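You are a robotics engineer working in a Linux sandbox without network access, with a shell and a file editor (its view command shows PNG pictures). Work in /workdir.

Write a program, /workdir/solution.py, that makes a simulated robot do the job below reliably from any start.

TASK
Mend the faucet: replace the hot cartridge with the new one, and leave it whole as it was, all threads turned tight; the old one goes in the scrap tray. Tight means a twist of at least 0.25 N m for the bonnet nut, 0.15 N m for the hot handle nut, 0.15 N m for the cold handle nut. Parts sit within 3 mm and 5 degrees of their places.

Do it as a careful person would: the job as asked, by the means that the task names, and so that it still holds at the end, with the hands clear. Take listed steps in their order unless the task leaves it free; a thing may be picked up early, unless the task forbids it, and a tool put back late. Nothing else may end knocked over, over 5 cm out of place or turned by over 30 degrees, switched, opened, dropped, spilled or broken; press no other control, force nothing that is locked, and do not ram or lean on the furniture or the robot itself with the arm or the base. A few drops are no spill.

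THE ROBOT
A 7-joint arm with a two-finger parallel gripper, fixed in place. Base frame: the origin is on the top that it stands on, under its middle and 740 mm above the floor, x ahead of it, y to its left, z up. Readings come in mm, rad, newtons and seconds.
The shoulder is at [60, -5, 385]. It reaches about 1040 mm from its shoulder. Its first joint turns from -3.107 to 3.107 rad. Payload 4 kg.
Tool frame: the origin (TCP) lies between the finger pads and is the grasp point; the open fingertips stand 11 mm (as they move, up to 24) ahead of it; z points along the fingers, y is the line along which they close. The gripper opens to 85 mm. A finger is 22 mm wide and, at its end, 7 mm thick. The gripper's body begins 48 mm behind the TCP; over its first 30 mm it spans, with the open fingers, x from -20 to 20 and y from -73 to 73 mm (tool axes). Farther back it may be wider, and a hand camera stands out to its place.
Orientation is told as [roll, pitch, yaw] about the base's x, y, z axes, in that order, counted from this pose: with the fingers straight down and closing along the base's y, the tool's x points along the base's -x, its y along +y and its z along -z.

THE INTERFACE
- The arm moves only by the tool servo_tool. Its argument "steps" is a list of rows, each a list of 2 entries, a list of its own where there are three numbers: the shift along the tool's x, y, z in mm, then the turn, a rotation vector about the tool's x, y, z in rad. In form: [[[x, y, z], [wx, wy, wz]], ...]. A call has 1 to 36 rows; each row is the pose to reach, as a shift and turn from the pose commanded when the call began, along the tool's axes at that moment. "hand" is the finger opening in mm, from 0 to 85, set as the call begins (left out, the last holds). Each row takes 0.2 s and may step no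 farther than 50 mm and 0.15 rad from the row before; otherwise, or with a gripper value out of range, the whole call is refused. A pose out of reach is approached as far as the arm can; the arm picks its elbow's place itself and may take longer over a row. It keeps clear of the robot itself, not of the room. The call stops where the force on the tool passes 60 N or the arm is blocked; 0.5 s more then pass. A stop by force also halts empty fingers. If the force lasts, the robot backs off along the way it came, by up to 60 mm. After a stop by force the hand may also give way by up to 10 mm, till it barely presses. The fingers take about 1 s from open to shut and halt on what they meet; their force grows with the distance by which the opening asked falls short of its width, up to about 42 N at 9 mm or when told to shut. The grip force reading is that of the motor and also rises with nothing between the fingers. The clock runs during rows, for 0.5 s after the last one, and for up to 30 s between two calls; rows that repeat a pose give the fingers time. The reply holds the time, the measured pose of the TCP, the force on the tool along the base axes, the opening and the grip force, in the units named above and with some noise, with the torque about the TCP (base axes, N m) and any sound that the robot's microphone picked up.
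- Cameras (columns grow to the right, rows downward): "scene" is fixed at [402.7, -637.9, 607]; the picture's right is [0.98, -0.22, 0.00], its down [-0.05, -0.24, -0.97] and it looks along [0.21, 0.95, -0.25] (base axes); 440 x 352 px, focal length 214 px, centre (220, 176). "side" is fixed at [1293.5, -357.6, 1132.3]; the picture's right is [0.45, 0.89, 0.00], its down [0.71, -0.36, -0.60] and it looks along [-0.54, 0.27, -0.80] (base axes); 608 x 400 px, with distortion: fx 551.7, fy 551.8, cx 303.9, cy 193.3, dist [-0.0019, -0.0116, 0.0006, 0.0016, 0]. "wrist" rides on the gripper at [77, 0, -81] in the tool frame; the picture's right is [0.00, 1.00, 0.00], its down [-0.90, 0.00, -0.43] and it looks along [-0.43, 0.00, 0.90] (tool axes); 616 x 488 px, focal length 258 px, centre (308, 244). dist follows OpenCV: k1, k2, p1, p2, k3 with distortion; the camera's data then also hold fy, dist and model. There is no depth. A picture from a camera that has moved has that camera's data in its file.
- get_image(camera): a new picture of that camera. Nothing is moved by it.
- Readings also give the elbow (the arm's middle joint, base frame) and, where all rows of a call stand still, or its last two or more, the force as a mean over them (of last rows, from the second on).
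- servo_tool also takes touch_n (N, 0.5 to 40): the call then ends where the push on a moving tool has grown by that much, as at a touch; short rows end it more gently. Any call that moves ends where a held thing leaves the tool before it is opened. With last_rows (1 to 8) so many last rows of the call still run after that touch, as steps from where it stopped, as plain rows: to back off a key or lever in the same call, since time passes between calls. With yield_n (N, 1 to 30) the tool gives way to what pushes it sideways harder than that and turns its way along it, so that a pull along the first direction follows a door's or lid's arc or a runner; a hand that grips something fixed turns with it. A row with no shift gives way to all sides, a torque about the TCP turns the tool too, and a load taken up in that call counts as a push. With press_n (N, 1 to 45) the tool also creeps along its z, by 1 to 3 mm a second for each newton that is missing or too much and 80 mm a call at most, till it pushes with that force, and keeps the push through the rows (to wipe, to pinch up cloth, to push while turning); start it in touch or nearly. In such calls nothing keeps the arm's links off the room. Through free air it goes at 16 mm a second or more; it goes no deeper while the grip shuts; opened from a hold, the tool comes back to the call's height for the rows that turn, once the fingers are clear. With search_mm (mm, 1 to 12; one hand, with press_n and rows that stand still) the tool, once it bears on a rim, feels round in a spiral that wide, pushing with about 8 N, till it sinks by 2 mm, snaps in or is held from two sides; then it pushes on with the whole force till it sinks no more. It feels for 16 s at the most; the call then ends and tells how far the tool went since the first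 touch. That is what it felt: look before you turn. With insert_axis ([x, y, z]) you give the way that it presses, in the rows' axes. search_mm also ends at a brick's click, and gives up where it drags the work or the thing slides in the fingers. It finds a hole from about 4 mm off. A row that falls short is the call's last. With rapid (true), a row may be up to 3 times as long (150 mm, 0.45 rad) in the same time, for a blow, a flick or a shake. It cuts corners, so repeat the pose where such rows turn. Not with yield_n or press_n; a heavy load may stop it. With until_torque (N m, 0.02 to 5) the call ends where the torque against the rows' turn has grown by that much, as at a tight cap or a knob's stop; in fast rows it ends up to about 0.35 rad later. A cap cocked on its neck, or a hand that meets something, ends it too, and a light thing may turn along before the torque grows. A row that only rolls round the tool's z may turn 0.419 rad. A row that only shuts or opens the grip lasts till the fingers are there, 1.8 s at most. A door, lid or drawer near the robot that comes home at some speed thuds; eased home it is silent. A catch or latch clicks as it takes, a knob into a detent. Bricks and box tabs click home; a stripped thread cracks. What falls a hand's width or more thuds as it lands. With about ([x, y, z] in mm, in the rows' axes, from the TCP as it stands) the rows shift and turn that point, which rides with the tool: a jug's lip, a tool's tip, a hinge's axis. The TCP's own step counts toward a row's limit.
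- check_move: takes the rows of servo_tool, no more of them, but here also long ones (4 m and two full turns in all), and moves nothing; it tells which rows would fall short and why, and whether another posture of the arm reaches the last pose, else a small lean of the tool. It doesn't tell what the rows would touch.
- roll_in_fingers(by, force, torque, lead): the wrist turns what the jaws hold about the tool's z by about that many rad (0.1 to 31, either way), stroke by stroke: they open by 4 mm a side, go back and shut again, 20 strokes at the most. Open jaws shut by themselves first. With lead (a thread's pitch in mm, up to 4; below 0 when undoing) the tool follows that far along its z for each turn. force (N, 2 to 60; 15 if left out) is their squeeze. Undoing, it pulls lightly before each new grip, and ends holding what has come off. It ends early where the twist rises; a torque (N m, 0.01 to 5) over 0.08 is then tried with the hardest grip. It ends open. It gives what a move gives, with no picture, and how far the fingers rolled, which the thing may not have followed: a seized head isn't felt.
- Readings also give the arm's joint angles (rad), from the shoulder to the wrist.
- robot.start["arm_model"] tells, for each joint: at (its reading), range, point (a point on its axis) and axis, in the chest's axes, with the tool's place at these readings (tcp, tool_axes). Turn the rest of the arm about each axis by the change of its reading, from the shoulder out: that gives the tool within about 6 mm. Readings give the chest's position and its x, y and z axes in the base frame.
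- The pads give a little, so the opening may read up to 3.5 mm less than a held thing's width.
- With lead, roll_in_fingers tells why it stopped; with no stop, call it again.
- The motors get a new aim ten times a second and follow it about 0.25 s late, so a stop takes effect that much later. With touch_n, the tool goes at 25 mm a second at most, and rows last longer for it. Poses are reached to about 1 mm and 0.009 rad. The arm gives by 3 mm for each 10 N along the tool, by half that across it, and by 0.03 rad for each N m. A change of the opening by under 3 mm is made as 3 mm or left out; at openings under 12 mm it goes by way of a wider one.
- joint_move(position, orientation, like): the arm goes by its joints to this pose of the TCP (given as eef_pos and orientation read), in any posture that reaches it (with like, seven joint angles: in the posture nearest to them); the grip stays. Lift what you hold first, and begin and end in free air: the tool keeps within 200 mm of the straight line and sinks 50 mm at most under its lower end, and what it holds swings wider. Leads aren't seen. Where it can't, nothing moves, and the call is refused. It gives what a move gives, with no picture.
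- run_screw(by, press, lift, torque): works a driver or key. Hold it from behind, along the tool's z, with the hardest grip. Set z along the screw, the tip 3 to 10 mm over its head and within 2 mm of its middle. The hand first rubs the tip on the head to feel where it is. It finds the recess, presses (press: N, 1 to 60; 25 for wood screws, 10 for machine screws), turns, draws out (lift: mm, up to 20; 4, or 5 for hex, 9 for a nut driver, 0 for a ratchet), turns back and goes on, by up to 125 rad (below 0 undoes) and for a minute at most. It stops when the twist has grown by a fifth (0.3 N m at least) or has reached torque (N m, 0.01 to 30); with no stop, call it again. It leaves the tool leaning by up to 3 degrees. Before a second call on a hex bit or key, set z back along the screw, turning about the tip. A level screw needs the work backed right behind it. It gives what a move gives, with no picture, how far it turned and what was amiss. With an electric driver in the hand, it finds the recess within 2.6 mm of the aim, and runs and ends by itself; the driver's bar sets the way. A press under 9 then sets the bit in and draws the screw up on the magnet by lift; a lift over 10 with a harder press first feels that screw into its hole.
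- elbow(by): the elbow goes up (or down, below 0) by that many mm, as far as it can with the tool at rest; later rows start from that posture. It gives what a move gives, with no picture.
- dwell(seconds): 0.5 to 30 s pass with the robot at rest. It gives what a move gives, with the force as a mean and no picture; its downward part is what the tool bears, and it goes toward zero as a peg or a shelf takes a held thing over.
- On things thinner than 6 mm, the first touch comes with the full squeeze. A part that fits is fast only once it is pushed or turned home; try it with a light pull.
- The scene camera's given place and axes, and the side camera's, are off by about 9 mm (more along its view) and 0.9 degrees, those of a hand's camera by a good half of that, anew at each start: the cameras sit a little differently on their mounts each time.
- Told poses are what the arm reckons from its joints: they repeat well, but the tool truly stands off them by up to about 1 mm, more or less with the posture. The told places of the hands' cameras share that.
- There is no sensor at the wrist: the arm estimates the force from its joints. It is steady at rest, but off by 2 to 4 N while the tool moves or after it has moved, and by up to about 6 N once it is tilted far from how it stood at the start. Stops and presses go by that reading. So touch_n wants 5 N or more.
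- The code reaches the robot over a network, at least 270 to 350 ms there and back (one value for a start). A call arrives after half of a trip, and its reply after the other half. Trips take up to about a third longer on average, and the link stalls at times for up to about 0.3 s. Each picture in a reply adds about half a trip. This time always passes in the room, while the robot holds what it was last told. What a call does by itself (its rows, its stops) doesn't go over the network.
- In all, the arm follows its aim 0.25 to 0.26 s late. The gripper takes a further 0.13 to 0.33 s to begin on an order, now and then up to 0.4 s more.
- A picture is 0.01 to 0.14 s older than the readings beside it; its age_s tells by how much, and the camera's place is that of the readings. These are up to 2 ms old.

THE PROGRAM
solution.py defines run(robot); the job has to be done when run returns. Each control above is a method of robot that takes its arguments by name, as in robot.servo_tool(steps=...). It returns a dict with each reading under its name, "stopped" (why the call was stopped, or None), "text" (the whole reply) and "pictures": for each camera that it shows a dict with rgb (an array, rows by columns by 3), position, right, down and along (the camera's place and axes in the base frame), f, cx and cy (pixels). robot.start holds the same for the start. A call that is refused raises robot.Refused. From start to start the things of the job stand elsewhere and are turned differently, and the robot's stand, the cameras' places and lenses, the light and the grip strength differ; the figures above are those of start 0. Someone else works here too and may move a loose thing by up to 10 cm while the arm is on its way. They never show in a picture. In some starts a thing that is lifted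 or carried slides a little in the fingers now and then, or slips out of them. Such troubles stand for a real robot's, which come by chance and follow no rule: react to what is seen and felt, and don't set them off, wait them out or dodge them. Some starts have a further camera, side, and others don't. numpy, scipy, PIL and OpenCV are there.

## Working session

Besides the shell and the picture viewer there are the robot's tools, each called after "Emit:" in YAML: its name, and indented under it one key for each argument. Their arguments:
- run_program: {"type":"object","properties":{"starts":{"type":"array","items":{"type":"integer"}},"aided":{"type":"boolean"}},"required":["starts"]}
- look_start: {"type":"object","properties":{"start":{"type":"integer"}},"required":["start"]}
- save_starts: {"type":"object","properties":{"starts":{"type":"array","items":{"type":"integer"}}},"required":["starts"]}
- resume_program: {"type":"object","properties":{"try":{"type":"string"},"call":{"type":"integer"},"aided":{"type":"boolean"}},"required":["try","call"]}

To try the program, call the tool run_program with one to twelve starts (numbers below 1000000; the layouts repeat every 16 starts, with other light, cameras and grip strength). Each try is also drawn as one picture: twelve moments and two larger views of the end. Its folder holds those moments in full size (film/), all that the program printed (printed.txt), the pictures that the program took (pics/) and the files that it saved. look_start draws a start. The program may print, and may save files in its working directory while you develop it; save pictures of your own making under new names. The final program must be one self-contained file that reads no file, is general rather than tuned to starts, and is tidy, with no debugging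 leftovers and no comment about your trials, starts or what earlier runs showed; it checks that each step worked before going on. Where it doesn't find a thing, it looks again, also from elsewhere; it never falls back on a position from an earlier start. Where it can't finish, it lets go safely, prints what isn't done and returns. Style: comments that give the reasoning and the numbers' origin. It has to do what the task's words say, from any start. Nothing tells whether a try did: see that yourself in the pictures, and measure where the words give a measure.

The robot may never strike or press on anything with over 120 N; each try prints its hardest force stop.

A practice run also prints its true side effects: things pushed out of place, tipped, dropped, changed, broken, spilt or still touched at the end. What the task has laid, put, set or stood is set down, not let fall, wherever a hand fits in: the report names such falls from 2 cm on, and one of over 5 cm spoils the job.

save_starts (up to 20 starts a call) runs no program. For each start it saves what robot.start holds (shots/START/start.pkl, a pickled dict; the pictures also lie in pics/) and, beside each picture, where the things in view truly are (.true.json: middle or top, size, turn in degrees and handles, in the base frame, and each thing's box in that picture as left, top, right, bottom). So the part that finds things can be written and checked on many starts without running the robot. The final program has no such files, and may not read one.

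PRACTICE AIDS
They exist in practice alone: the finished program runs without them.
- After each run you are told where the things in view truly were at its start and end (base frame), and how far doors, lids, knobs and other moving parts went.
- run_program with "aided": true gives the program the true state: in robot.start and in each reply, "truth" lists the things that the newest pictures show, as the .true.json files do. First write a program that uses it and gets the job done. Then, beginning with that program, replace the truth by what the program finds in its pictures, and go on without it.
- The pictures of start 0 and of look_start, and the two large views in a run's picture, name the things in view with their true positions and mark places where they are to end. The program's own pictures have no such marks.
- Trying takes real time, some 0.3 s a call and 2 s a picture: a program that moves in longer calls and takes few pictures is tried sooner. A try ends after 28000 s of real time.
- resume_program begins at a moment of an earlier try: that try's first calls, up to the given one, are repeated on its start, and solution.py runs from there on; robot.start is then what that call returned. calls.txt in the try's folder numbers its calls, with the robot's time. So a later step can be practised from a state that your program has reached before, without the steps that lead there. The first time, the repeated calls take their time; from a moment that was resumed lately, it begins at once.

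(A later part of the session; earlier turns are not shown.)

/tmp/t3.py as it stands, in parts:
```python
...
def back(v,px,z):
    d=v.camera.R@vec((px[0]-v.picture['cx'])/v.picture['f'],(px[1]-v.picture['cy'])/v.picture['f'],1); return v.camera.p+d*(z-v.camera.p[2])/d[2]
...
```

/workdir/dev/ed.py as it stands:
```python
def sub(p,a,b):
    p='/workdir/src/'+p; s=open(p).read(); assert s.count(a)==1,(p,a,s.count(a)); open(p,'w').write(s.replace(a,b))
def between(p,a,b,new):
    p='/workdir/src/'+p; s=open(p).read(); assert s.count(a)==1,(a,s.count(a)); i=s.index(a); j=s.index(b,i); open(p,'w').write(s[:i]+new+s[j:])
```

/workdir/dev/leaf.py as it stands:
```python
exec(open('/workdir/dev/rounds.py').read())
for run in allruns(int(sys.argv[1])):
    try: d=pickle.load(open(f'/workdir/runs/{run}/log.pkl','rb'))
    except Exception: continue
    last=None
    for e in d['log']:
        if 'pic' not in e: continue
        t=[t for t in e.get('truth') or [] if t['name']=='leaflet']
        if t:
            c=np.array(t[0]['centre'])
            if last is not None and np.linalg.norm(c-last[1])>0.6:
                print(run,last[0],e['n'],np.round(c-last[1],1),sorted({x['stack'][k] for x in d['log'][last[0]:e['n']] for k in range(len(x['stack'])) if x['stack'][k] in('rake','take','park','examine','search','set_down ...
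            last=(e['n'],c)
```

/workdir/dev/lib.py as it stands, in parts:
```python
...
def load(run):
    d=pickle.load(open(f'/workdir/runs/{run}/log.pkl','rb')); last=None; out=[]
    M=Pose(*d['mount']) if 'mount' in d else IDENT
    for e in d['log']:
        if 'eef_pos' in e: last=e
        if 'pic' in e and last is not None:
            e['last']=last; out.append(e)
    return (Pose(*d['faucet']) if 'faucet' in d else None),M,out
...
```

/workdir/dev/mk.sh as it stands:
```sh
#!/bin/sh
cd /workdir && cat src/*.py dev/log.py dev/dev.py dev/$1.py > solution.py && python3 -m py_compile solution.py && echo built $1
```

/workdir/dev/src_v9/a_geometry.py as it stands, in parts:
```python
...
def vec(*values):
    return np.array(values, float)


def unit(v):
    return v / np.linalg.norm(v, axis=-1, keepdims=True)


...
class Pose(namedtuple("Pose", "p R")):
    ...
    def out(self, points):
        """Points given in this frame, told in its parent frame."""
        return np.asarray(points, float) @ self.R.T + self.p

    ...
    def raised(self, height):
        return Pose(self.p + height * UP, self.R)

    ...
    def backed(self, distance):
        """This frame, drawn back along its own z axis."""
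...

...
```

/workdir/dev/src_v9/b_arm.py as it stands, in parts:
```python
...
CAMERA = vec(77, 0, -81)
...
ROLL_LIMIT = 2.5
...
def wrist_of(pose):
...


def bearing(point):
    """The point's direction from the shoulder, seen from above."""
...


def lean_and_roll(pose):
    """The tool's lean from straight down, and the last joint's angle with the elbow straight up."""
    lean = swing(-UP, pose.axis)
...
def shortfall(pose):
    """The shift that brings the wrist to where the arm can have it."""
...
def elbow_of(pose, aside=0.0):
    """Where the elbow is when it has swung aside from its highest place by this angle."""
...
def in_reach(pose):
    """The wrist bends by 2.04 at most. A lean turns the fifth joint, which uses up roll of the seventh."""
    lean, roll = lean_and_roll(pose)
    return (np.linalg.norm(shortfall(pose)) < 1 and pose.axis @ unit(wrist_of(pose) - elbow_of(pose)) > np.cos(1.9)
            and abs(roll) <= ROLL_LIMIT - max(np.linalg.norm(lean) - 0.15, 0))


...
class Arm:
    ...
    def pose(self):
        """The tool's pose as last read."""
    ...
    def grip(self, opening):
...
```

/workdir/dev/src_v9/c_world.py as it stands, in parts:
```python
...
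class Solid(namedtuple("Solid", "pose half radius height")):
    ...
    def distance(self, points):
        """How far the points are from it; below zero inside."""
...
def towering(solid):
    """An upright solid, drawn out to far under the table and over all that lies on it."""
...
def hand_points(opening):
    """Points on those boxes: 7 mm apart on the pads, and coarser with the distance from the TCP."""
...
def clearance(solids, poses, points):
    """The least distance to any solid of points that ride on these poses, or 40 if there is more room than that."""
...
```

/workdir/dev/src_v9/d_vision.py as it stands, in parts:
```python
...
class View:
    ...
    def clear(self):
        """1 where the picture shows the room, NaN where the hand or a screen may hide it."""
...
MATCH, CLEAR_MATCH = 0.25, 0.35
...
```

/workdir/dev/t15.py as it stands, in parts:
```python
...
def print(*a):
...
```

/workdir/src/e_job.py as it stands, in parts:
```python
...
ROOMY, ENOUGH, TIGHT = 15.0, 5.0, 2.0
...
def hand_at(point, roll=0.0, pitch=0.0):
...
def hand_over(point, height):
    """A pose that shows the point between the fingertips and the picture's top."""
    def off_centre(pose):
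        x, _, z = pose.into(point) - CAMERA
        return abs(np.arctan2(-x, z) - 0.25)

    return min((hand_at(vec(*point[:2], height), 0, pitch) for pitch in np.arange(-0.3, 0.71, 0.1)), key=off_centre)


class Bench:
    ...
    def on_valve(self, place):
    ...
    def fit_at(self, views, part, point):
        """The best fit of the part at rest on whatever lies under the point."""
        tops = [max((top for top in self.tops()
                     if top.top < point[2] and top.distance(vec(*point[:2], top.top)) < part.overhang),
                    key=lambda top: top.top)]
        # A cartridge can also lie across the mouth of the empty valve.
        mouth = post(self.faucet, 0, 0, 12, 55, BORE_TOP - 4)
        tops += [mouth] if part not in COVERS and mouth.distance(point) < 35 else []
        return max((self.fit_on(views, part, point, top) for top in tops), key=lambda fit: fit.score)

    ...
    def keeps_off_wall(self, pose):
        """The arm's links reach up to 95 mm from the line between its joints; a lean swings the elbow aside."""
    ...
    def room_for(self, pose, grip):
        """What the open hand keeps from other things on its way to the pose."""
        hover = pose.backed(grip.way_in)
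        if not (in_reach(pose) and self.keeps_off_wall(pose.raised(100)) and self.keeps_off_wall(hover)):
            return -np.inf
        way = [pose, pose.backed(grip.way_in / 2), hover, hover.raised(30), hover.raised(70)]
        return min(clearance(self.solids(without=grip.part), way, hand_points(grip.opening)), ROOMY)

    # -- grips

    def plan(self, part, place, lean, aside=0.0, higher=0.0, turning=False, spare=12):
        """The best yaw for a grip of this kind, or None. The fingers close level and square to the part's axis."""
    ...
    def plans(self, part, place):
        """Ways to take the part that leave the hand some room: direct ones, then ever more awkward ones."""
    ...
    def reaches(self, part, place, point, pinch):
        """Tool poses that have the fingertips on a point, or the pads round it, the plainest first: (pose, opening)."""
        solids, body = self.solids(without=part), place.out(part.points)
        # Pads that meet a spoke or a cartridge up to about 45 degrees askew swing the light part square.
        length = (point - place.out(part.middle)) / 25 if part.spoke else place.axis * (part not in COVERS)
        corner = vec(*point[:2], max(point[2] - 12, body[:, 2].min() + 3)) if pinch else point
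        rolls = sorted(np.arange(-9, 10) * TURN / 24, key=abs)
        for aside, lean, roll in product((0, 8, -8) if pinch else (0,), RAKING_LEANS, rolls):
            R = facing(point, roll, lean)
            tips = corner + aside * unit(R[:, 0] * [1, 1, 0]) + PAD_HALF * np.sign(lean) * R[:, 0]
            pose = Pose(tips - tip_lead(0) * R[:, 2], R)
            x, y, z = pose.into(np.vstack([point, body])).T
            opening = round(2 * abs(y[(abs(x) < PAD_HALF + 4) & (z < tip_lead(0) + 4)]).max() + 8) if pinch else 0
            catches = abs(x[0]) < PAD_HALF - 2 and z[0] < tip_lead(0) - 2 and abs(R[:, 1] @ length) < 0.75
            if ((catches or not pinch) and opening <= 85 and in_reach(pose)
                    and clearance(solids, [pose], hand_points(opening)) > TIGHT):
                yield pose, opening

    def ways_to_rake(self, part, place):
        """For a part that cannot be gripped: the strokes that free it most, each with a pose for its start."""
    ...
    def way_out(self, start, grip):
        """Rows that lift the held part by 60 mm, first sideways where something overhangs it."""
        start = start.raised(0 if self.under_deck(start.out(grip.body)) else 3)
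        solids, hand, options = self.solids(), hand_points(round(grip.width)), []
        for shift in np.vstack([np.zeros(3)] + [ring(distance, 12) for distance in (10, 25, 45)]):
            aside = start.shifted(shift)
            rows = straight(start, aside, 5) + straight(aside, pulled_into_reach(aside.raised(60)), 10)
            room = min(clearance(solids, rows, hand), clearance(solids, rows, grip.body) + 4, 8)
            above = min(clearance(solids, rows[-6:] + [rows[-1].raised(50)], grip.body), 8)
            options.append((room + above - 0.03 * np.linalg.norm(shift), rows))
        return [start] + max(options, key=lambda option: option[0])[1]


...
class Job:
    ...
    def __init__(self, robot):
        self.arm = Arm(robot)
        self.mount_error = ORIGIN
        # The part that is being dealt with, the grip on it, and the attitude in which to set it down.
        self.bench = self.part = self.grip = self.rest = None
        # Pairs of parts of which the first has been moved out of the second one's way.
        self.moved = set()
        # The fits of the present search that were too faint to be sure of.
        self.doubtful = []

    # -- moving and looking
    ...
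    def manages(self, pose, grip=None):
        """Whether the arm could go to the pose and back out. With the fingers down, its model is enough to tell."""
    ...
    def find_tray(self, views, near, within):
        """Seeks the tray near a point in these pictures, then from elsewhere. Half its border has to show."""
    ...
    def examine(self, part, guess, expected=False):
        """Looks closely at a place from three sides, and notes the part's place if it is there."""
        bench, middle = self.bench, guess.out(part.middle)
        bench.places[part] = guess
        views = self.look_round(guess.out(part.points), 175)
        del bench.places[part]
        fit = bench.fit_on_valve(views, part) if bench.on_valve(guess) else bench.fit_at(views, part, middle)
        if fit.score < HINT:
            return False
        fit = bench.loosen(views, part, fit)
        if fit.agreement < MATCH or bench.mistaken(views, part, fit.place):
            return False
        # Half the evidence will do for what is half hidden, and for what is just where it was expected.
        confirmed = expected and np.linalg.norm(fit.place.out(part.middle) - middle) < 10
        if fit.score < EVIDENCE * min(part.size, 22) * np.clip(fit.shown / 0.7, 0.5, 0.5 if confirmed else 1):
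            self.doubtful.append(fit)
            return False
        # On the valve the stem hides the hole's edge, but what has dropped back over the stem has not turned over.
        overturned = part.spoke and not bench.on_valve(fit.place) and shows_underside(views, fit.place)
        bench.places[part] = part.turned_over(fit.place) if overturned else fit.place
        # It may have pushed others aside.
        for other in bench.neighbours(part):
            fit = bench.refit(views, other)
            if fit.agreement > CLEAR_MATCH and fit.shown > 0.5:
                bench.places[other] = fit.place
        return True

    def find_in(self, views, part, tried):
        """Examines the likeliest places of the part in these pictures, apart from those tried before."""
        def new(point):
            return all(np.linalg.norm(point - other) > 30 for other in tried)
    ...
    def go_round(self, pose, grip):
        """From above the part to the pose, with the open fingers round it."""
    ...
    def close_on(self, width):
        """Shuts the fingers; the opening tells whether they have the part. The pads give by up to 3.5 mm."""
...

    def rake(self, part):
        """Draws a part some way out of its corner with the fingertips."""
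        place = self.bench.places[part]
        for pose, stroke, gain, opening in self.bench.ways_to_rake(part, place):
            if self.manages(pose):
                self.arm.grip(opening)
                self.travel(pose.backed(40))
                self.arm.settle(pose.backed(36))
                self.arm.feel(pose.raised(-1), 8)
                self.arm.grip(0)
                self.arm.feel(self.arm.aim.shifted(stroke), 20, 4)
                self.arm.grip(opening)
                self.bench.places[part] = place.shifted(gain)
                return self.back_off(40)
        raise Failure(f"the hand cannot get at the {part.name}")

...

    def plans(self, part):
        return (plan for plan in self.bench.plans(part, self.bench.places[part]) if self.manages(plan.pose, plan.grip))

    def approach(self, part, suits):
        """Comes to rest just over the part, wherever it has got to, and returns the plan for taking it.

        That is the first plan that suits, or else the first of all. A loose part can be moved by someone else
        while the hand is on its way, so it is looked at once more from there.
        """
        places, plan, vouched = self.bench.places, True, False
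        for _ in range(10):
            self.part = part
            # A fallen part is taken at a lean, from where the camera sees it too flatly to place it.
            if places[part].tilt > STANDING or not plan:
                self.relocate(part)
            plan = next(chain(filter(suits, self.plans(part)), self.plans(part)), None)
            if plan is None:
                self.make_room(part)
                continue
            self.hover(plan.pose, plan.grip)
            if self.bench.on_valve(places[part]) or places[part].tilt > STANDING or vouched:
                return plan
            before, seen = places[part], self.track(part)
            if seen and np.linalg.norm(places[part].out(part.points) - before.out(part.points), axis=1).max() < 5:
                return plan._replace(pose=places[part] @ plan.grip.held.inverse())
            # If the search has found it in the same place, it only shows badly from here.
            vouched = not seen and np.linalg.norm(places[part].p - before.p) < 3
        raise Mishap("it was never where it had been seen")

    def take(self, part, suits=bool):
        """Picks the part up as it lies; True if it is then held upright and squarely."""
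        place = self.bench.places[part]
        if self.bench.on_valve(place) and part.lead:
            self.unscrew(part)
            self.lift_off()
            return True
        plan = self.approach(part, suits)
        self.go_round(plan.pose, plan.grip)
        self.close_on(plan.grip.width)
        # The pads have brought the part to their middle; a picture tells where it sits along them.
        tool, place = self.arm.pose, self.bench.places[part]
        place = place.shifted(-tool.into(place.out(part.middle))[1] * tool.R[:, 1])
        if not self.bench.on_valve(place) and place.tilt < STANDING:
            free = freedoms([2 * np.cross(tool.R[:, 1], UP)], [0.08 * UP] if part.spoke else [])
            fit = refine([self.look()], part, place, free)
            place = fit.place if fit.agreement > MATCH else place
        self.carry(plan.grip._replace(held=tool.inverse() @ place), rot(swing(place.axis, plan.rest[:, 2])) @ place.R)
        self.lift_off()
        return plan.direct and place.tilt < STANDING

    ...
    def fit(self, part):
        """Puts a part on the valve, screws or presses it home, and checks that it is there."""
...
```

View /workdir/runs/079_start243/film.png

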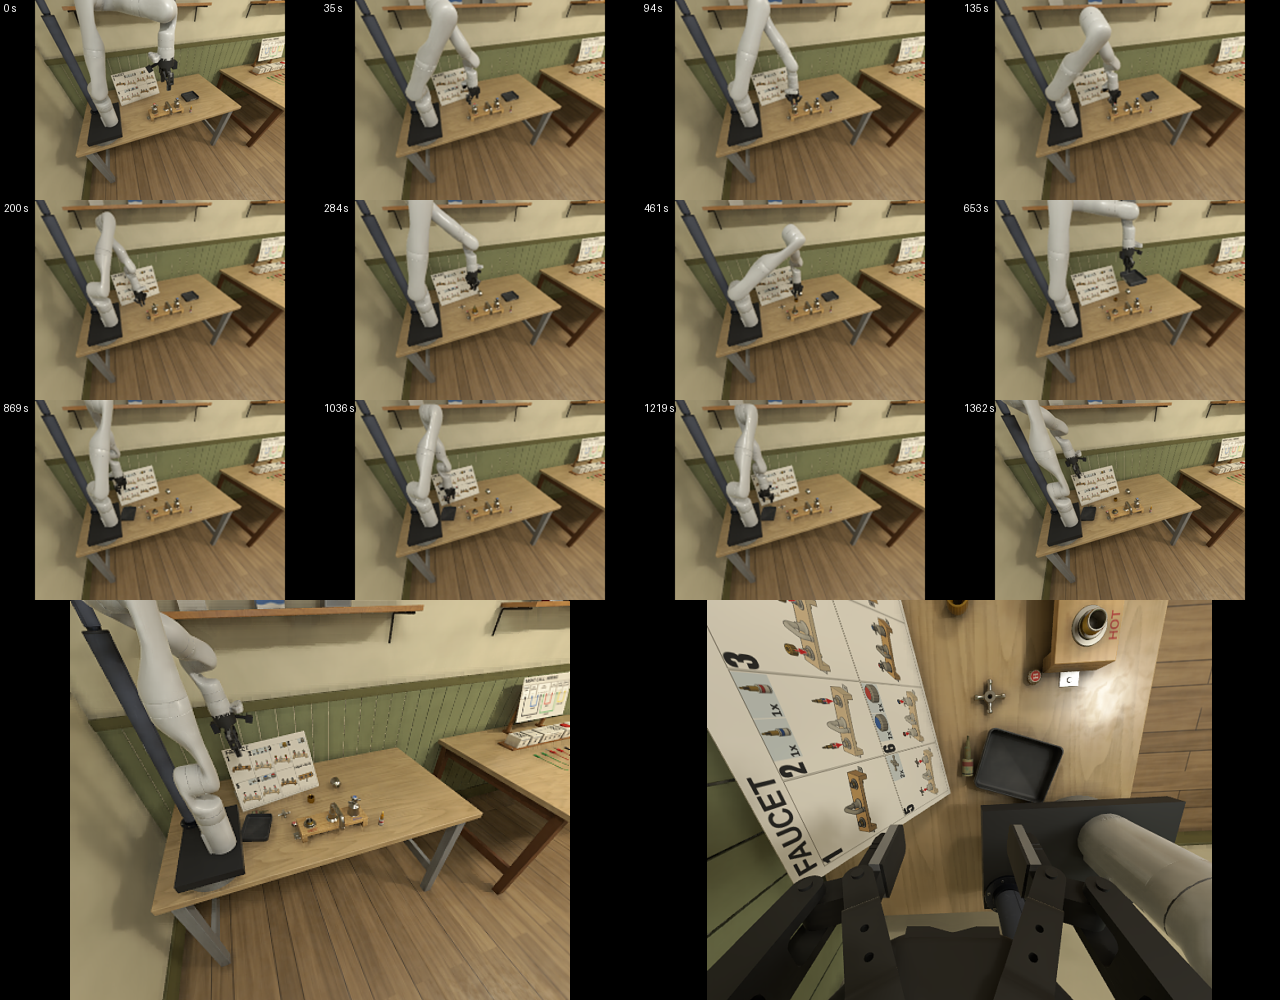

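```bash
cd /workdir && cat > /tmp/e1.py <<'EOF'
exec(open('dev/ed.py').read())
sub('e_job.py','''        """What the open hand keeps from other things on its way to the pose."""
        hover = pose.backed(grip.way_in)
        if not (in_reach(pose) and self.keeps_off_wall(pose.raised(100)) and self.keeps_off_wall(hover)):
            return -np.inf
        way = [pose, pose.backed(grip.way_in / 2), hover, hover.raised(30), hover.raised(70)]
        return min(clearance(self.solids(without=grip.part), way, hand_points(grip.opening)), ROOMY)
''','''        """What the open hand keeps from other things on its way to the pose."""
        hover, solids = pose.backed(grip.way_in), self.solids(without=grip.part)
        if not (in_reach(pose) and self.keeps_off_wall(pose.raised(100)) and self.keeps_off_wall(hover)):
            return -np.inf
        # Something thin, such as the tray's wall, would fit between the part and an open finger.
        if clearance(solids, [pose], hand_points(round(grip.width))) < 0:
            return -np.inf
        way = [pose, pose.backed(grip.way_in / 2), hover, hover.raised(30), hover.raised(70)]
        return min(clearance(solids, way, hand_points(grip.opening)), ROOMY)
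''')
sub('e_job.py','''                    and clearance(solids, [pose], hand_points(opening)) > TIGHT):
                yield pose, opening
''','''                    and all(clearance(solids, [pose], hand_points(gap)) > TIGHT for gap in {opening, opening // 2})):
                yield pose, opening
''')
sub('b_arm.py','''    """The wrist bends by 2.04 at most. A lean turns the fifth joint, which uses up roll of the seventh."""
    lean, roll = lean_and_roll(pose)
    return (np.linalg.norm(shortfall(pose)) < 1 and pose.axis @ unit(wrist_of(pose) - elbow_of(pose)) > np.cos(1.9)
            and abs(roll) <= ROLL_LIMIT - max(np.linalg.norm(lean) - 0.15, 0))
''','''    """Whether the arm can have the tool there without going behind its own back.

    The wrist bends by 2.04 at most. A lean turns the fifth joint, which uses up roll of the seventh.
    """
    (lean, roll), wrist = lean_and_roll(pose), wrist_of(pose)
    return (np.linalg.norm(shortfall(pose)) < 1 and pose.axis @ unit(wrist - elbow_of(pose)) > np.cos(1.9)
            and abs(roll) <= ROLL_LIMIT - max(np.linalg.norm(lean) - 0.15, 0) and abs(bearing(wrist)) < 2)
''')
sub('e_job.py','''    return min((hand_at(vec(*point[:2], height), 0, pitch) for pitch in np.arange(-0.3, 0.71, 0.1)), key=off_centre)
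''','''    poses = [hand_at(vec(*point[:2], height), 0, pitch) for pitch in np.arange(-0.3, 0.71, 0.1)]
    return min(poses, key=lambda pose: (not in_reach(pose), off_centre(pose)))
''')
sub('e_job.py','''            options.append((room + above - 0.03 * np.linalg.norm(shift), rows))
''','''            options.append((room + above - 0.03 * np.linalg.norm(shift) - np.linalg.norm(shortfall(aside)), rows))
''')
sub('e_job.py','''            if fit.agreement > CLEAR_MATCH and fit.shown > 0.5:
                bench.places[other] = fit.place
        return True
''','''            if fit.agreement > CLEAR_MATCH and fit.shown > 0.5:
                bench.places[other] = fit.place
        if np.linalg.norm(bench.tray.p - middle) < 200:
            tray, score = find_tray(views, bench.tray.p, 110)
            bench.tray = tray if score > 0.6 else bench.tray
        return True
''')
sub('e_job.py','''    def plans(self, part):
        return (plan for plan in self.bench.plans(part, self.bench.places[part]) if self.manages(plan.pose, plan.grip))
''','''    def plans(self, part):
        """The ways to take the part that the arm manages. Off the valve, those that have missed twice are left out."""
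        def misses(pose):
            return sum(np.linalg.norm(pose.out(CAMERA) - other.out(CAMERA)) < 25 for other in self.missed)

        place = self.bench.places[part]
        return (plan for plan in self.bench.plans(part, place)
                if (misses(plan.pose) < 2 or self.bench.on_valve(place)) and self.manages(plan.pose, plan.grip))
''')
sub('e_job.py','''        self.go_round(plan.pose, plan.grip)
        self.close_on(plan.grip.width)
        # The pads''','''        self.missed.append(plan.pose)
        self.go_round(plan.pose, plan.grip)
        self.close_on(plan.grip.width)
        self.missed.clear()
        # The pads''')
sub('e_job.py','''        # The fits of the present search that were too faint to be sure of.
        self.doubtful = []
''','''        # The fits of the present search that were too faint to be sure of, and the grips that missed in a row.
        self.doubtful, self.missed = [], []
''')
EOF
python3 /tmp/e1.py; awk 'length>120{print FILENAME": "FNR}' src/*.py; python3 dev/leaf.py 79; python3 - <<'EOF'
import pickle
d=pickle.load(open('/workdir/runs/079_start239/log.pkl','rb'))
for e in d['log'][617:629]: print(e['n'],e['call'],e['stack'][3:7],e.get('eef_pos'),e.get('joint angles'),[l[:200] for l in e['text'].split('\n') if 'reach' in l])
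EOF
```

```text
079_start237 24 77 [0. 1. 0.] ['examine', 'free_hand', 'go_round', 'hover', 'lift_off', 'park', 'search', 'set_down', 'take']
079_start238 76 97 [1. 1. 0.] ['free_hand', 'go_round', 'hover', 'lift_off', 'park', 'search', 'set_down', 'take']
079_start238 482 492 [1. 5. 0.] ['free_hand', 'lift_off', 'search', 'take']
079_start239 412 422 [-1.  4.  0.] ['free_hand', 'lift_off', 'search', 'take']
079_start241 531 603 [0. 1. 0.] ['back_off', 'examine', 'free_hand', 'go_round', 'hover', 'lift_off', 'park', 'search', 'set_down', 'take']
079_start243 290 318 [0. 1. 0.] ['back_off', 'examine', 'free_hand', 'go_round', 'hover', 'lift_off', 'park', 'set_down', 'take', 'unfold']
618 servo_tool ['glide', 'travel', 'look_from', 'look_round'] [302.8, 44.5, 150.1] [-0.581, 0.756, -1.1, 2.464, 1.243, 0.703, 0.082] []
619 get_image ['look_from', 'look_round', 'look_round', 'examine'] None None []
620 servo_tool ['glide', 'travel', 'look_from', 'look_round'] [300.6, 50.1, 94.6] [-0.337, 0.831, -0.756, 2.499, 1.616, 0.531, -1.651] []
621 get_image ['look_from', 'look_round', 'look_round', 'examine'] None None []
622 servo_tool ['glide', 'travel', 'look_from', 'look_round'] [296.1, 72.1, 94.1] [-0.309, 0.89, -0.862, 2.487, 1.588, 0.628, -3.053] ['out of reach, approached as far as the arm can: row 14 (row 14: joint 7 at its end (1 is at the shoulder); short by 2.0 mm and 0.052 rad)']
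623 servo_tool ['glide', 'travel', 'look_from', 'look_round'] [295.5, 66.4, 93.4] [-0.316, 0.883, -0.846, 2.499, 1.616, 0.62, -2.658] []
624 dwell ['persist', 'run', 'run', '<module>'] [295.5, 66.4, 93.3] [-0.316, 0.883, -0.846, 2.499, 1.616, 0.62, -2.66] []
625 servo_tool ['free_hand', 'persist', 'persist', 'persist'] [295.5, 66.5, 93.3] [-0.316, 0.883, -0.846, 2.499, 1.616, 0.62, -2.66] []
626 servo_tool ['glide', 'line', 'free_hand', 'persist'] [295.7, 66.3, 138.9] [-0.41, 0.73, -0.972, 2.473, 1.272, 0.614, -2.354] []
627 servo_tool ['unfold', 'travel', 'look_from', 'look_round'] [351.7, 82.1, 420.0] [-0.96, 0.489, -1.772, 1.794, 0.482, 1.466, -1.616] []
628 joint_move ['look_round', 'look_round', 'search', 'search'] [510.3, -11.2, 419.6] [-0.033, 0.34, -0.007, 1.396, 0.002, 1.405, 0.003] []
629 servo_tool ['glide', 'travel', 'look_from', 'look_round'] [299.8, 58.1, 194.9] [0.321, 0.272, 0.103, 2.44, -0.059, 0.426, -1.297] []
```

```bash
cd /workdir && python3 dev/mkresume.py 079_start243 216 5 1
```

```text
built t16
['new cartridge', 'handle nut', 'cross handle', 'trim bell', 'bonnet nut']
```

Emit:
resume_program:
  try: "079_start243"
  call: 216
  aided: true

```text
start 243: the program ran to its end; ended at 1355 s after 314 calls; force stops 0; side effects: faucet hot bell was dropped, not set down; faucet hot bonnet was dropped, not set down; faucet worn cartridge was dropped, not set down; picture: runs/080_start243/film.png
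truly, at the start (base frame, mm): new cartridge middle [710.0, -22.0, 40.0], turned 145.0 degrees; trim bell middle [399.0, 40.0, 83.0], turned 0.0 degrees; cross handle middle [399.0, 40.0, 121.0], turned 0.0 degrees; trim bell middle [601.0, 40.0, 83.0], turned 0.0 degrees; cross handle middle [601.0, 40.0, 121.0], turned 0.0 degrees; hot handle nut middle [399.0, 40.0, 135.0], turned 0.0 degrees; cold handle nut middle [601.0, 40.0, 135.0], turned 0.0 degrees; scrap tray inside top [814.0, 170.0, 4.0], turned 2.0 degrees
truly, at the end (base frame, mm): 
 rake old cartridge 90 want 7 gain 0 of 0
  70 examine old cartridge off [-0.0, -3.0, -4.0] t 90 vs 90 0.29 119
  70 make room old cartridge [329.0, 145.0, 15.0]
  79 rake old cartridge 90 want 7 gain 0 of 0
  85 examine old cartridge off [-0.0, -3.0, -4.0] t 90 vs 90 0.26 94
  85 make room old cartridge [329.0, 146.0, 15.0]
  94 rake old cartridge 90 want 7 gain 0 of 0
  100 examine old cartridge off [-0.0, -3.0, -4.0] t 90 vs 90 0.26 95
  100 make room old cartridge [329.0, 145.0, 15.0]
  109 rake old cartridge 90 want 7 gain 0 of 0
  115 examine old cartridge off [-0.0, -2.0, -4.0] t 90 vs 90 0.27 115
  115 make room old cartridge [329.0, 145.0, 15.0]
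  123 rake old cartridge 90 want 7 gain 0 of 0
  129 examine old cartridge [728.0, 186.0, 15.0] t 90 0.26 105
  129 make room old cartridge [329.0, 146.0, 15.0]
  144 examine old cartridge off [-0.0, -4.0, -4.0] t 90 vs 90 0.28 108
  144 make room old cartridge [329.0, 146.0, 15.0]
  153 rake old cartridge 90 want 7 gain 0 of 0
  159 examine old cartridge off [-0.0, -4.0, -4.0] t 90 vs 90 0.27 106
  159 make room old cartridge [329.0, 146.0, 15.0]
  168 rake old cartridge 90 want 7 gain 0 of 0
While scrapping the old cartridge: it was never where it had been seen.
  183 examine old cartridge [728.0, 186.0, 15.0] t 90 0.28 112
  189 examine old cartridge off [-0.0, -4.0, -4.0] t 90 vs 90 0.29 114
  189 make room old cartridge [329.0, 146.0, 15.0]
  198 rake old cartridge 90 want 7 gain 0 of 0
  208 examine old cartridge off [-0.0, -1.0, -3.0] t 90 vs 95 0.31 123
  208 make room old cartridge [329.0, 143.0, 14.0]
  218 rake old cartridge 90 want 13 gain 0 of 0
  224 examine old cartridge off [0.0, -2.0, -0.0] t 90 vs 90 0.37 192
  224 make room old cartridge [329.0, 144.0, 11.0]
  235 rake old cartridge 90 want 7 gain 4 of 4
  241 examine old cartridge off [-0.0, -1.0, -4.0] t 90 vs 90 0.31 155
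  241 make room old cartridge [325.0, 144.0, 15.0]
  251 rake old cartridge 90 want 12 gain 0 of 0
  261 examine old cartridge off [0.0, -1.0, -0.0] t 90 vs 90 0.39 239
  261 make room old cartridge [325.0, 144.0, 11.0]
  271 rake old cartridge 90 want 12 gain 8 of 8
  277 examine old cartridge off [0.0, -1.0, -0.0] t 90 vs 90 0.41 256
  277 make room old cartridge [317.0, 144.0, 11.0]
  287 rake old cartridge 90 want 17 gain 15 of 15
  294 examine old cartridge off [0.0, -1.0, -0.0] t 90 vs 90 0.41 248
  312 track old cartridge off [-1.0, -1.0, -0.0] t 90 vs 90 0.49 shown 1.00
The faucet is mended.
calls 314 cpu 172
```

```bash
cd /workdir && cat > /tmp/e1.py <<'EOF'
exec(open('dev/ed.py').read())
between('e_job.py','''        tops = [max((top for top in self.tops()''','''        # A cartridge can also lie across''','''        table, tray, deck = self.tops()
        on_deck = point[2] > deck.top and towering(deck).distance(point) < part.overhang
        tops = [deck if on_deck else tray if towering(tray).distance(point) < 0 else table]
''')
between('e_job.py','''    def rake(self, part):''','''            if self.manages(pose):
                self.arm.grip(opening)''','''    def untried(self, pose):
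        """Whether the hand has come back empty from this pose less than twice."""
        return sum(np.linalg.norm(pose.out(CAMERA) - other.out(CAMERA)) < 20 for other in self.missed) < 2

    def rake(self, part):
        """Draws a part some way out of its corner with the fingertips, in a new way if the last ones fell short."""
        place = self.bench.places[part]
        new_ways = (way for way in self.bench.ways_to_rake(part, place) if self.untried(way[0]))
        for pose, stroke, gain, opening in chain(new_ways, self.bench.ways_to_rake(part, place)):
''')
sub('e_job.py','''            if self.manages(pose):
                self.arm.grip(opening)''','''            if self.manages(pose):
                self.missed.append(pose)
                self.arm.grip(opening)''')
between('e_job.py','''        def misses(pose):
            return sum(''','''    def approach(self''','''        place = self.bench.places[part]
        return (plan for plan in self.bench.plans(part, place)
                if (self.untried(plan.pose) or self.bench.on_valve(place)) and self.manages(plan.pose, plan.grip))

''')
sub('e_job.py','''        # The fits of the present search that were too faint to be sure of, and the grips that missed in a row.
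''','''        # The fits of the present search that were too faint to be sure of, and the poses tried since the last grip.
''')
EOF
python3 /tmp/e1.py; awk 'length>120{print FILENAME": "FNR}' src/*.py; sed -n '/def fit_at/,/def fit_on(/p' src/e_job.py; python3 dev/mkresume.py 079_start243 216 5 1
```

```text
    def fit_at(self, views, part, point):
        """The best fit of the part at rest on whatever lies under the point."""
        table, tray, deck = self.tops()
        on_deck = point[2] > deck.top and towering(deck).distance(point) < part.overhang
        tops = [deck if on_deck else tray if towering(tray).distance(point) < 0 else table]
        # A cartridge can also lie across the mouth of the empty valve.
        mouth = post(self.faucet, 0, 0, 12, 55, BORE_TOP - 4)
        tops += [mouth] if part not in COVERS and mouth.distance(point) < 35 else []
        return max((self.fit_on(views, part, point, top) for top in tops), key=lambda fit: fit.score)

    def fit_on(self, views, part, point, top):
built t16
['new cartridge', 'handle nut', 'cross handle', 'trim bell', 'bonnet nut']
```

Emit:
resume_program:
  try: "079_start243"
  call: 216
  aided: true

```text
start 243: the program ran to its end; ended at 717 s after 88 calls; force stops 0; side effects: faucet hot bell was dropped, not set down; faucet hot bonnet was dropped, not set down; faucet worn cartridge was dropped, not set down; picture: runs/081_start243/film.png
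truly, at the start (base frame, mm): new cartridge middle [710.0, -22.0, 40.0], turned 145.0 degrees; trim bell middle [399.0, 40.0, 83.0], turned 0.0 degrees; cross handle middle [399.0, 40.0, 121.0], turned 0.0 degrees; trim bell middle [601.0, 40.0, 83.0], turned 0.0 degrees; cross handle middle [601.0, 40.0, 121.0], turned 0.0 degrees; hot handle nut middle [399.0, 40.0, 135.0], turned 0.0 degrees; cold handle nut middle [601.0, 40.0, 135.0], turned 0.0 degrees; scrap tray inside top [814.0, 170.0, 4.0], turned 2.0 degrees
truly, at the end (base frame, mm): 
  18 make room old cartridge [329.0, 143.0, 11.0]
  34 make room old cartridge [325.0, 144.0, 11.0]
  50 make room old cartridge [317.0, 144.0, 11.0]
The faucet is mended.
calls 88 cpu 37
```

```bash
cd /workdir && cat src/*.py > solution.py && python3 -m py_compile solution.py && (python3 -m pyflakes solution.py 2>/dev/null; true) && cp solution.py dev/final_v6.py && cp -r src dev/src_v10_is_v6 && wc -l solution.py && grep -n -i -E "truth|pickle|open\(|start [0-9]|trial|debug|TODO" solution.py
```

```text
2286 solution.py
```

Emit:
run_program:
  starts: [7001,7002,7003,7004,7005,7006,7007,7008,7009,7010,7011,7012]

```text
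start 7001: the program ran to its end; ended at 1753 s after 800 calls; force stops 0; side effects: faucet hot bell on the floor; picture: runs/082_start7001/film.png
truly, at the start (base frame, mm): new cartridge middle [398.0, 254.0, 40.0], turned 173.0 degrees; trim bell middle [395.0, 169.0, 83.0], turned 45.0 degrees; cross handle middle [395.0, 169.0, 121.0], turned 45.0 degrees; trim bell middle [538.0, 312.0, 83.0], turned 45.0 degrees; cross handle middle [538.0, 312.0, 121.0], turned 45.0 degrees; hot handle nut middle [395.0, 169.0, 135.0], turned 45.0 degrees; cold handle nut middle [538.0, 312.0, 135.0], turned 45.0 degrees; scrap tray inside top [714.0, 430.0, 4.0], turned 74.0 degrees
truly, at the end (base frame, mm): new cartridge middle [396.0, 169.0, 96.0], turned -101.0 degrees; trim bell middle [305.0, 655.0, -712.0], turned 125.0 degrees; cross handle middle [274.0, 170.0, 7.0], turned 77.0 degrees; trim bell middle [538.0, 312.0, 83.0], turned 45.0 degrees; cross handle middle [538.0, 312.0, 121.0], turned 45.0 degrees; bonnet nut middle [395.0, 169.0, 79.0], turned 60.0 degrees; hot handle nut middle [317.0, 64.0, 7.0], turned -27.0 degrees; cold handle nut middle [538.0, 312.0, 135.0], turned 45.0 degrees; hot cartridge middle [705.0, 435.0, 44.0], turned 45.0 degrees; scrap tray inside top [714.0, 430.0, 4.0], turned 74.0 degrees; scrap tray middle [714.0, 430.0, 14.0], turned 74.0 degrees
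While fitting the bonnet nut: it slipped out of the fingers.
While fitting the trim bell: it slipped out of the fingers.
Stopped: the trim bell was not found. Not done: fitting the trim bell, fitting the cross handle, fitting the handle nut, checking the cold handle nut.

start 7002: the program ran to its end; ended at 867 s after 359 calls; force stops 0; side effects: none; picture: runs/082_start7002/film.png
truly, at the start (base frame, mm): new cartridge middle [583.0, -102.0, 40.0], turned -109.0 degrees; trim bell middle [299.0, -10.0, 83.0], turned 0.0 degrees; cross handle middle [299.0, -10.0, 121.0], turned 0.0 degrees; trim bell middle [501.0, -10.0, 83.0], turned 0.0 degrees; cross handle middle [501.0, -10.0, 121.0], turned 0.0 degrees; hot handle nut middle [299.0, -10.0, 135.0], turned 0.0 degrees; cold handle nut middle [501.0, -10.0, 135.0], turned 0.0 degrees; scrap tray inside top [684.0, 165.0, 4.0], turned 36.0 degrees; leaflet middle [323.0, 346.0, 133.0], turned -2.0 degrees; scrap tray middle [684.0, 165.0, 14.0], turned 36.0 degrees
truly, at the end (base frame, mm): new cartridge middle [299.0, -10.0, 95.0], turned -110.0 degrees; trim bell middle [299.0, -10.0, 83.0], turned 0.0 degrees; cross handle middle [299.0, -10.0, 121.0], turned -2.0 degrees; trim bell middle [501.0, -10.0, 83.0], turned 0.0 degrees; cross handle middle [501.0, -10.0, 121.0], turned 0.0 degrees; hot handle nut middle [299.0, -10.0, 135.0], turned -11.0 degrees; cold handle nut middle [501.0, -10.0, 135.0], turned -4.0 degrees; hot cartridge middle [687.0, 165.0, 44.0], turned 0.0 degrees; scrap tray inside top [684.0, 165.0, 4.0], turned 36.0 degrees; scrap tray middle [684.0, 165.0, 14.0], turned 36.0 degrees
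The faucet is mended.

start 7003: the program ran to its end; ended at 997 s after 405 calls; force stops 0; side effects: none; picture: runs/082_start7003/film.png
truly, at the start (base frame, mm): new cartridge middle [430.0, 303.0, 40.0], turned 104.0 degrees; trim bell middle [324.0, 311.0, 83.0], turned 45.0 degrees; cross handle middle [324.0, 311.0, 121.0], turned 45.0 degrees; trim bell middle [467.0, 453.0, 83.0], turned 45.0 degrees; cross handle middle [467.0, 453.0, 121.0], turned 45.0 degrees; hot handle nut middle [324.0, 311.0, 135.0], turned 45.0 degrees; cold handle nut middle [467.0, 453.0, 135.0], turned 45.0 degrees; scrap tray inside top [621.0, 590.0, 4.0], turned -118.0 degrees
truly, at the end (base frame, mm): new cartridge middle [325.0, 311.0, 95.0], turned -162.0 degrees; trim bell middle [325.0, 310.0, 83.0], turned 45.0 degrees; cross handle middle [324.0, 310.0, 121.0], turned 46.0 degrees; trim bell middle [467.0, 453.0, 83.0], turned 45.0 degrees; cross handle middle [467.0, 453.0, 121.0], turned 45.0 degrees; hot handle nut middle [324.0, 311.0, 135.0], turned 26.0 degrees; cold handle nut middle [467.0, 453.0, 135.0], turned 43.0 degrees; hot cartridge middle [605.0, 557.0, 44.0], turned 45.0 degrees; scrap tray inside top [621.0, 590.0, 4.0], turned -118.0 degrees; scrap tray middle [621.0, 590.0, 14.0], turned -118.0 degrees
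The faucet is mended.

start 7004: the program ran to its end; ended at 892 s after 370 calls; force stops 0; side effects: none; picture: runs/082_start7004/film.png
truly, at the start (base frame, mm): new cartridge middle [807.0, 15.0, 40.0], turned -129.0 degrees; trim bell middle [449.0, 40.0, 83.0], turned 0.0 degrees; cross handle middle [449.0, 40.0, 121.0], turned 0.0 degrees; trim bell middle [651.0, 40.0, 83.0], turned 0.0 degrees; cross handle middle [651.0, 40.0, 121.0], turned 0.0 degrees; hot handle nut middle [449.0, 40.0, 135.0], turned 0.0 degrees; cold handle nut middle [651.0, 40.0, 135.0], turned 0.0 degrees; scrap tray inside top [872.0, 134.0, 4.0], turned -25.0 degrees; leaflet middle [472.0, 316.0, 133.0], turned 5.0 degrees
truly, at the end (base frame, mm): new cartridge middle [449.0, 40.0, 95.0], turned -130.0 degrees; trim bell middle [449.0, 39.0, 83.0], turned 0.0 degrees; cross handle middle [449.0, 40.0, 121.0], turned 0.0 degrees; trim bell middle [651.0, 40.0, 83.0], turned 0.0 degrees; cross handle middle [651.0, 40.0, 121.0], turned 0.0 degrees; hot handle nut middle [449.0, 40.0, 135.0], turned -16.0 degrees; cold handle nut middle [651.0, 40.0, 135.0], turned -3.0 degrees; hot cartridge middle [826.0, 126.0, 44.0], turned 1.0 degrees; scrap tray inside top [872.0, 134.0, 4.0], turned -25.0 degrees; scrap tray middle [872.0, 134.0, 14.0], turned -25.0 degrees; leaflet middle [472.0, 316.0, 133.0], turned 5.0 degrees
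The faucet is mended.

start 7005: the program ran to its end; ended at 977 s after 392 calls; force stops 0; side effects: none; picture: runs/082_start7005/film.png
truly, at the start (base frame, mm): new cartridge middle [777.0, -176.0, 40.0], turned 97.0 degrees; trim bell middle [499.0, -60.0, 83.0], turned 0.0 degrees; cross handle middle [499.0, -60.0, 121.0], turned 0.0 degrees; trim bell middle [701.0, -60.0, 83.0], turned 0.0 degrees; cross handle middle [701.0, -60.0, 121.0], turned 0.0 degrees; hot handle nut middle [499.0, -60.0, 135.0], turned 0.0 degrees; cold handle nut middle [701.0, -60.0, 135.0], turned 0.0 degrees; scrap tray inside top [848.0, 27.0, 4.0], turned -69.0 degrees; leaflet middle [457.0, 281.0, 133.0], turned 6.0 degrees
truly, at the end (base frame, mm): new cartridge middle [499.0, -60.0, 95.0], turned 97.0 degrees; trim bell middle [498.0, -60.0, 83.0], turned 0.0 degrees; cross handle middle [499.0, -59.0, 121.0], turned -1.0 degrees; trim bell middle [701.0, -60.0, 83.0], turned 0.0 degrees; cross handle middle [701.0, -60.0, 121.0], turned 0.0 degrees; hot handle nut middle [499.0, -60.0, 135.0], turned -14.0 degrees; cold handle nut middle [701.0, -60.0, 135.0], turned -4.0 degrees; hot cartridge middle [841.0, 21.0, 44.0], turned 14.0 degrees; scrap tray inside top [848.0, 27.0, 4.0], turned -69.0 degrees; scrap tray middle [848.0, 27.0, 14.0], turned -69.0 degrees
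While fitting the cross handle: it has slid in the fingers.
The faucet is mended.

start 7006: the program ran to its end; ended at 982 s after 398 calls; force stops 0; side effects: none; picture: runs/082_start7006/film.png
truly, at the start (base frame, mm): new cartridge middle [789.0, -155.0, 40.0], turned -132.0 degrees; trim bell middle [399.0, -60.0, 83.0], turned 0.0 degrees; cross handle middle [399.0, -60.0, 121.0], turned 0.0 degrees; trim bell middle [601.0, -60.0, 83.0], turned 0.0 degrees; cross handle middle [601.0, -60.0, 121.0], turned 0.0 degrees; hot handle nut middle [399.0, -60.0, 135.0], turned 0.0 degrees; cold handle nut middle [601.0, -60.0, 135.0], turned 0.0 degrees; scrap tray inside top [793.0, 104.0, 4.0], turned -22.0 degrees; leaflet middle [439.0, 260.0, 133.0], turned -19.0 degrees
truly, at the end (base frame, mm): new cartridge middle [399.0, -60.0, 95.0], turned -132.0 degrees; trim bell middle [399.0, -60.0, 83.0], turned 0.0 degrees; cross handle middle [400.0, -60.0, 121.0], turned 0.0 degrees; trim bell middle [601.0, -60.0, 83.0], turned 0.0 degrees; cross handle middle [601.0, -60.0, 121.0], turned 0.0 degrees; hot handle nut middle [399.0, -60.0, 135.0], turned -19.0 degrees; cold handle nut middle [601.0, -60.0, 135.0], turned -4.0 degrees; hot cartridge middle [779.0, 112.0, 44.0], turned -1.0 degrees; scrap tray inside top [793.0, 104.0, 4.0], turned -22.0 degrees; scrap tray middle [793.0, 104.0, 14.0], turned -22.0 degrees; leaflet middle [439.0, 260.0, 133.0], turned -19.0 degrees
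While fitting the cross handle: it has slid in the fingers.
The faucet is mended.

start 7007: the program ran to its end; ended at 943 s after 380 calls; force stops 0; side effects: none; picture: runs/082_start7007/film.png
truly, at the start (base frame, mm): new cartridge middle [828.0, -96.0, 40.0], turned -131.0 degrees; trim bell middle [399.0, -10.0, 83.0], turned 0.0 degrees; cross handle middle [399.0, -10.0, 121.0], turned 0.0 degrees; trim bell middle [601.0, -10.0, 83.0], turned 0.0 degrees; cross handle middle [601.0, -10.0, 121.0], turned 0.0 degrees; hot handle nut middle [399.0, -10.0, 135.0], turned 0.0 degrees; cold handle nut middle [601.0, -10.0, 135.0], turned 0.0 degrees; scrap tray inside top [760.0, 91.0, 4.0], turned 172.0 degrees
truly, at the end (base frame, mm): new cartridge middle [399.0, -10.0, 95.0], turned -131.0 degrees; trim bell middle [399.0, -9.0, 83.0], turned -3.0 degrees; cross handle middle [399.0, -10.0, 121.0], turned -1.0 degrees; trim bell middle [601.0, -10.0, 83.0], turned 0.0 degrees; cross handle middle [601.0, -10.0, 121.0], turned 0.0 degrees; hot handle nut middle [399.0, -10.0, 135.0], turned -26.0 degrees; cold handle nut middle [601.0, -10.0, 135.0], turned -5.0 degrees; hot cartridge middle [763.0, 90.0, 44.0], turned 0.0 degrees; scrap tray inside top [760.0, 91.0, 4.0], turned 172.0 degrees; scrap tray middle [760.0, 91.0, 14.0], turned 172.0 degrees; leaflet middle [416.0, 238.0, 133.0], turned 8.0 degrees
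The faucet is mended.

start 7008: the program ran to its end; ended at 880 s after 358 calls; force stops 0; side effects: none; picture: runs/082_start7008/film.png
truly, at the start (base frame, mm): new cartridge middle [747.0, 84.0, 40.0], turned 94.0 degrees; trim bell middle [449.0, 40.0, 83.0], turned 0.0 degrees; cross handle middle [449.0, 40.0, 121.0], turned 0.0 degrees; trim bell middle [651.0, 40.0, 83.0], turned 0.0 degrees; cross handle middle [651.0, 40.0, 121.0], turned 0.0 degrees; hot handle nut middle [449.0, 40.0, 135.0], turned 0.0 degrees; cold handle nut middle [651.0, 40.0, 135.0], turned 0.0 degrees; scrap tray inside top [894.0, 72.0, 4.0], turned 15.0 degrees
truly, at the end (base frame, mm): new cartridge middle [449.0, 40.0, 95.0], turned 95.0 degrees; trim bell middle [449.0, 39.0, 83.0], turned 0.0 degrees; cross handle middle [449.0, 40.0, 121.0], turned 1.0 degrees; trim bell middle [651.0, 40.0, 83.0], turned 0.0 degrees; cross handle middle [651.0, 40.0, 121.0], turned 0.0 degrees; hot handle nut middle [449.0, 40.0, 135.0], turned -16.0 degrees; cold handle nut middle [651.0, 40.0, 135.0], turned -3.0 degrees; hot cartridge middle [879.0, 67.0, 44.0], turned 1.0 degrees; scrap tray inside top [894.0, 72.0, 4.0], turned 15.0 degrees; scrap tray middle [894.0, 72.0, 14.0], turned 15.0 degrees
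The faucet is mended.

start 7009: the program ran to its end; ended at 1081 s after 490 calls; force stops 0; side effects: none; picture: runs/082_start7009/film.png
truly, at the start (base frame, mm): new cartridge middle [786.0, -204.0, 40.0], turned -87.0 degrees; trim bell middle [449.0, -110.0, 83.0], turned 0.0 degrees; cross handle middle [449.0, -110.0, 121.0], turned 0.0 degrees; trim bell middle [651.0, -110.0, 83.0], turned 0.0 degrees; cross handle middle [651.0, -110.0, 121.0], turned 0.0 degrees; hot handle nut middle [449.0, -110.0, 135.0], turned 0.0 degrees; cold handle nut middle [651.0, -110.0, 135.0], turned 0.0 degrees; scrap tray inside top [828.0, 33.0, 4.0], turned 7.0 degrees; leaflet middle [468.0, 242.0, 133.0], turned 18.0 degrees
truly, at the end (base frame, mm): new cartridge middle [449.0, -110.0, 95.0], turned -87.0 degrees; trim bell middle [449.0, -111.0, 83.0], turned 0.0 degrees; cross handle middle [450.0, -110.0, 121.0], turned -91.0 degrees; trim bell middle [651.0, -110.0, 83.0], turned 0.0 degrees; cross handle middle [651.0, -110.0, 121.0], turned 0.0 degrees; hot handle nut middle [449.0, -110.0, 135.0], turned -21.0 degrees; cold handle nut middle [651.0, -110.0, 135.0], turned -4.0 degrees; hot cartridge middle [792.0, 30.0, 44.0], turned -2.0 degrees; scrap tray inside top [828.0, 33.0, 4.0], turned 7.0 degrees; scrap tray middle [828.0, 33.0, 14.0], turned 7.0 degrees
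The faucet is mended.

start 7010: the program ran to its end; ended at 870 s after 362 calls; force stops 0; side effects: none; picture: runs/082_start7010/film.png
truly, at the start (base frame, mm): new cartridge middle [679.0, -39.0, 40.0], turned -18.0 degrees; trim bell middle [399.0, 40.0, 83.0], turned 0.0 degrees; cross handle middle [399.0, 40.0, 121.0], turned 0.0 degrees; trim bell middle [601.0, 40.0, 83.0], turned 0.0 degrees; cross handle middle [601.0, 40.0, 121.0], turned 0.0 degrees; hot handle nut middle [399.0, 40.0, 135.0], turned 0.0 degrees; cold handle nut middle [601.0, 40.0, 135.0], turned 0.0 degrees; scrap tray inside top [820.0, 87.0, 4.0], turned -32.0 degrees
truly, at the end (base frame, mm): new cartridge middle [400.0, 40.0, 95.0], turned -17.0 degrees; trim bell middle [399.0, 40.0, 83.0], turned 0.0 degrees; cross handle middle [400.0, 40.0, 121.0], turned -1.0 degrees; trim bell middle [601.0, 40.0, 83.0], turned 0.0 degrees; cross handle middle [601.0, 40.0, 121.0], turned 0.0 degrees; hot handle nut middle [399.0, 40.0, 135.0], turned -33.0 degrees; cold handle nut middle [601.0, 40.0, 135.0], turned -4.0 degrees; hot cartridge middle [783.0, 96.0, 44.0], turned 0.0 degrees; scrap tray inside top [820.0, 87.0, 4.0], turned -32.0 degrees; scrap tray middle [820.0, 87.0, 14.0], turned -32.0 degrees
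The faucet is mended.

start 7011: the program ran to its end; ended at 1126 s after 448 calls; force stops 0; side effects: none; picture: runs/082_start7011/film.png
truly, at the start (base frame, mm): new cartridge middle [710.0, -22.0, 40.0], turned 145.0 degrees; trim bell middle [399.0, 40.0, 83.0], turned 0.0 degrees; cross handle middle [399.0, 40.0, 121.0], turned 0.0 degrees; trim bell middle [601.0, 40.0, 83.0], turned 0.0 degrees; cross handle middle [601.0, 40.0, 121.0], turned 0.0 degrees; hot handle nut middle [399.0, 40.0, 135.0], turned 0.0 degrees; cold handle nut middle [601.0, 40.0, 135.0], turned 0.0 degrees; scrap tray inside top [814.0, 170.0, 4.0], turned 2.0 degrees; leaflet middle [320.0, 405.0, 133.0], turned 10.0 degrees
truly, at the end (base frame, mm): new cartridge middle [399.0, 40.0, 95.0], turned 145.0 degrees; trim bell middle [399.0, 40.0, 83.0], turned -102.0 degrees; cross handle middle [399.0, 39.0, 121.0], turned 0.0 degrees; trim bell middle [601.0, 40.0, 83.0], turned 0.0 degrees; cross handle middle [601.0, 40.0, 121.0], turned 0.0 degrees; hot handle nut middle [399.0, 40.0, 135.0], turned -4.0 degrees; cold handle nut middle [601.0, 40.0, 135.0], turned -11.0 degrees; hot cartridge middle [778.0, 140.0, 44.0], turned 1.0 degrees; scrap tray inside top [814.0, 170.0, 4.0], turned 2.0 degrees; scrap tray middle [814.0, 170.0, 14.0], turned 2.0 degrees
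While taking off the handle nut: it slipped out of the fingers.
While fitting the trim bell: it slipped out of the fingers.
The faucet is mended.

start 7012: the program ran to its end; ended at 1147 s after 502 calls; force stops 0; side effects: none; picture: runs/082_start7012/film.png
truly, at the start (base frame, mm): new cartridge middle [624.0, -139.0, 40.0], turned 163.0 degrees; trim bell middle [679.0, -312.0, 83.0], turned 135.0 degrees; cross handle middle [679.0, -312.0, 121.0], turned 135.0 degrees; trim bell middle [537.0, -169.0, 83.0], turned 135.0 degrees; cross handle middle [537.0, -169.0, 121.0], turned 135.0 degrees; hot handle nut middle [679.0, -312.0, 135.0], turned 135.0 degrees; cold handle nut middle [537.0, -169.0, 135.0], turned 135.0 degrees; scrap tray inside top [324.0, -51.0, 4.0], turned 173.0 degrees; scrap tray middle [324.0, -51.0, 14.0], turned 173.0 degrees
truly, at the end (base frame, mm): new cartridge middle [679.0, -312.0, 95.0], turned -106.0 degrees; trim bell middle [680.0, -313.0, 83.0], turned 135.0 degrees; cross handle middle [679.0, -312.0, 121.0], turned 136.0 degrees; trim bell middle [537.0, -169.0, 83.0], turned 135.0 degrees; cross handle middle [537.0, -169.0, 121.0], turned 135.0 degrees; hot handle nut middle [679.0, -312.0, 135.0], turned 116.0 degrees; cold handle nut middle [537.0, -169.0, 135.0], turned 129.0 degrees; hot cartridge middle [325.0, -37.0, 44.0], turned 104.0 degrees; scrap tray inside top [324.0, -51.0, 4.0], turned 173.0 degrees; scrap tray middle [324.0, -51.0, 14.0], turned 173.0 degrees
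The faucet is mended.
```

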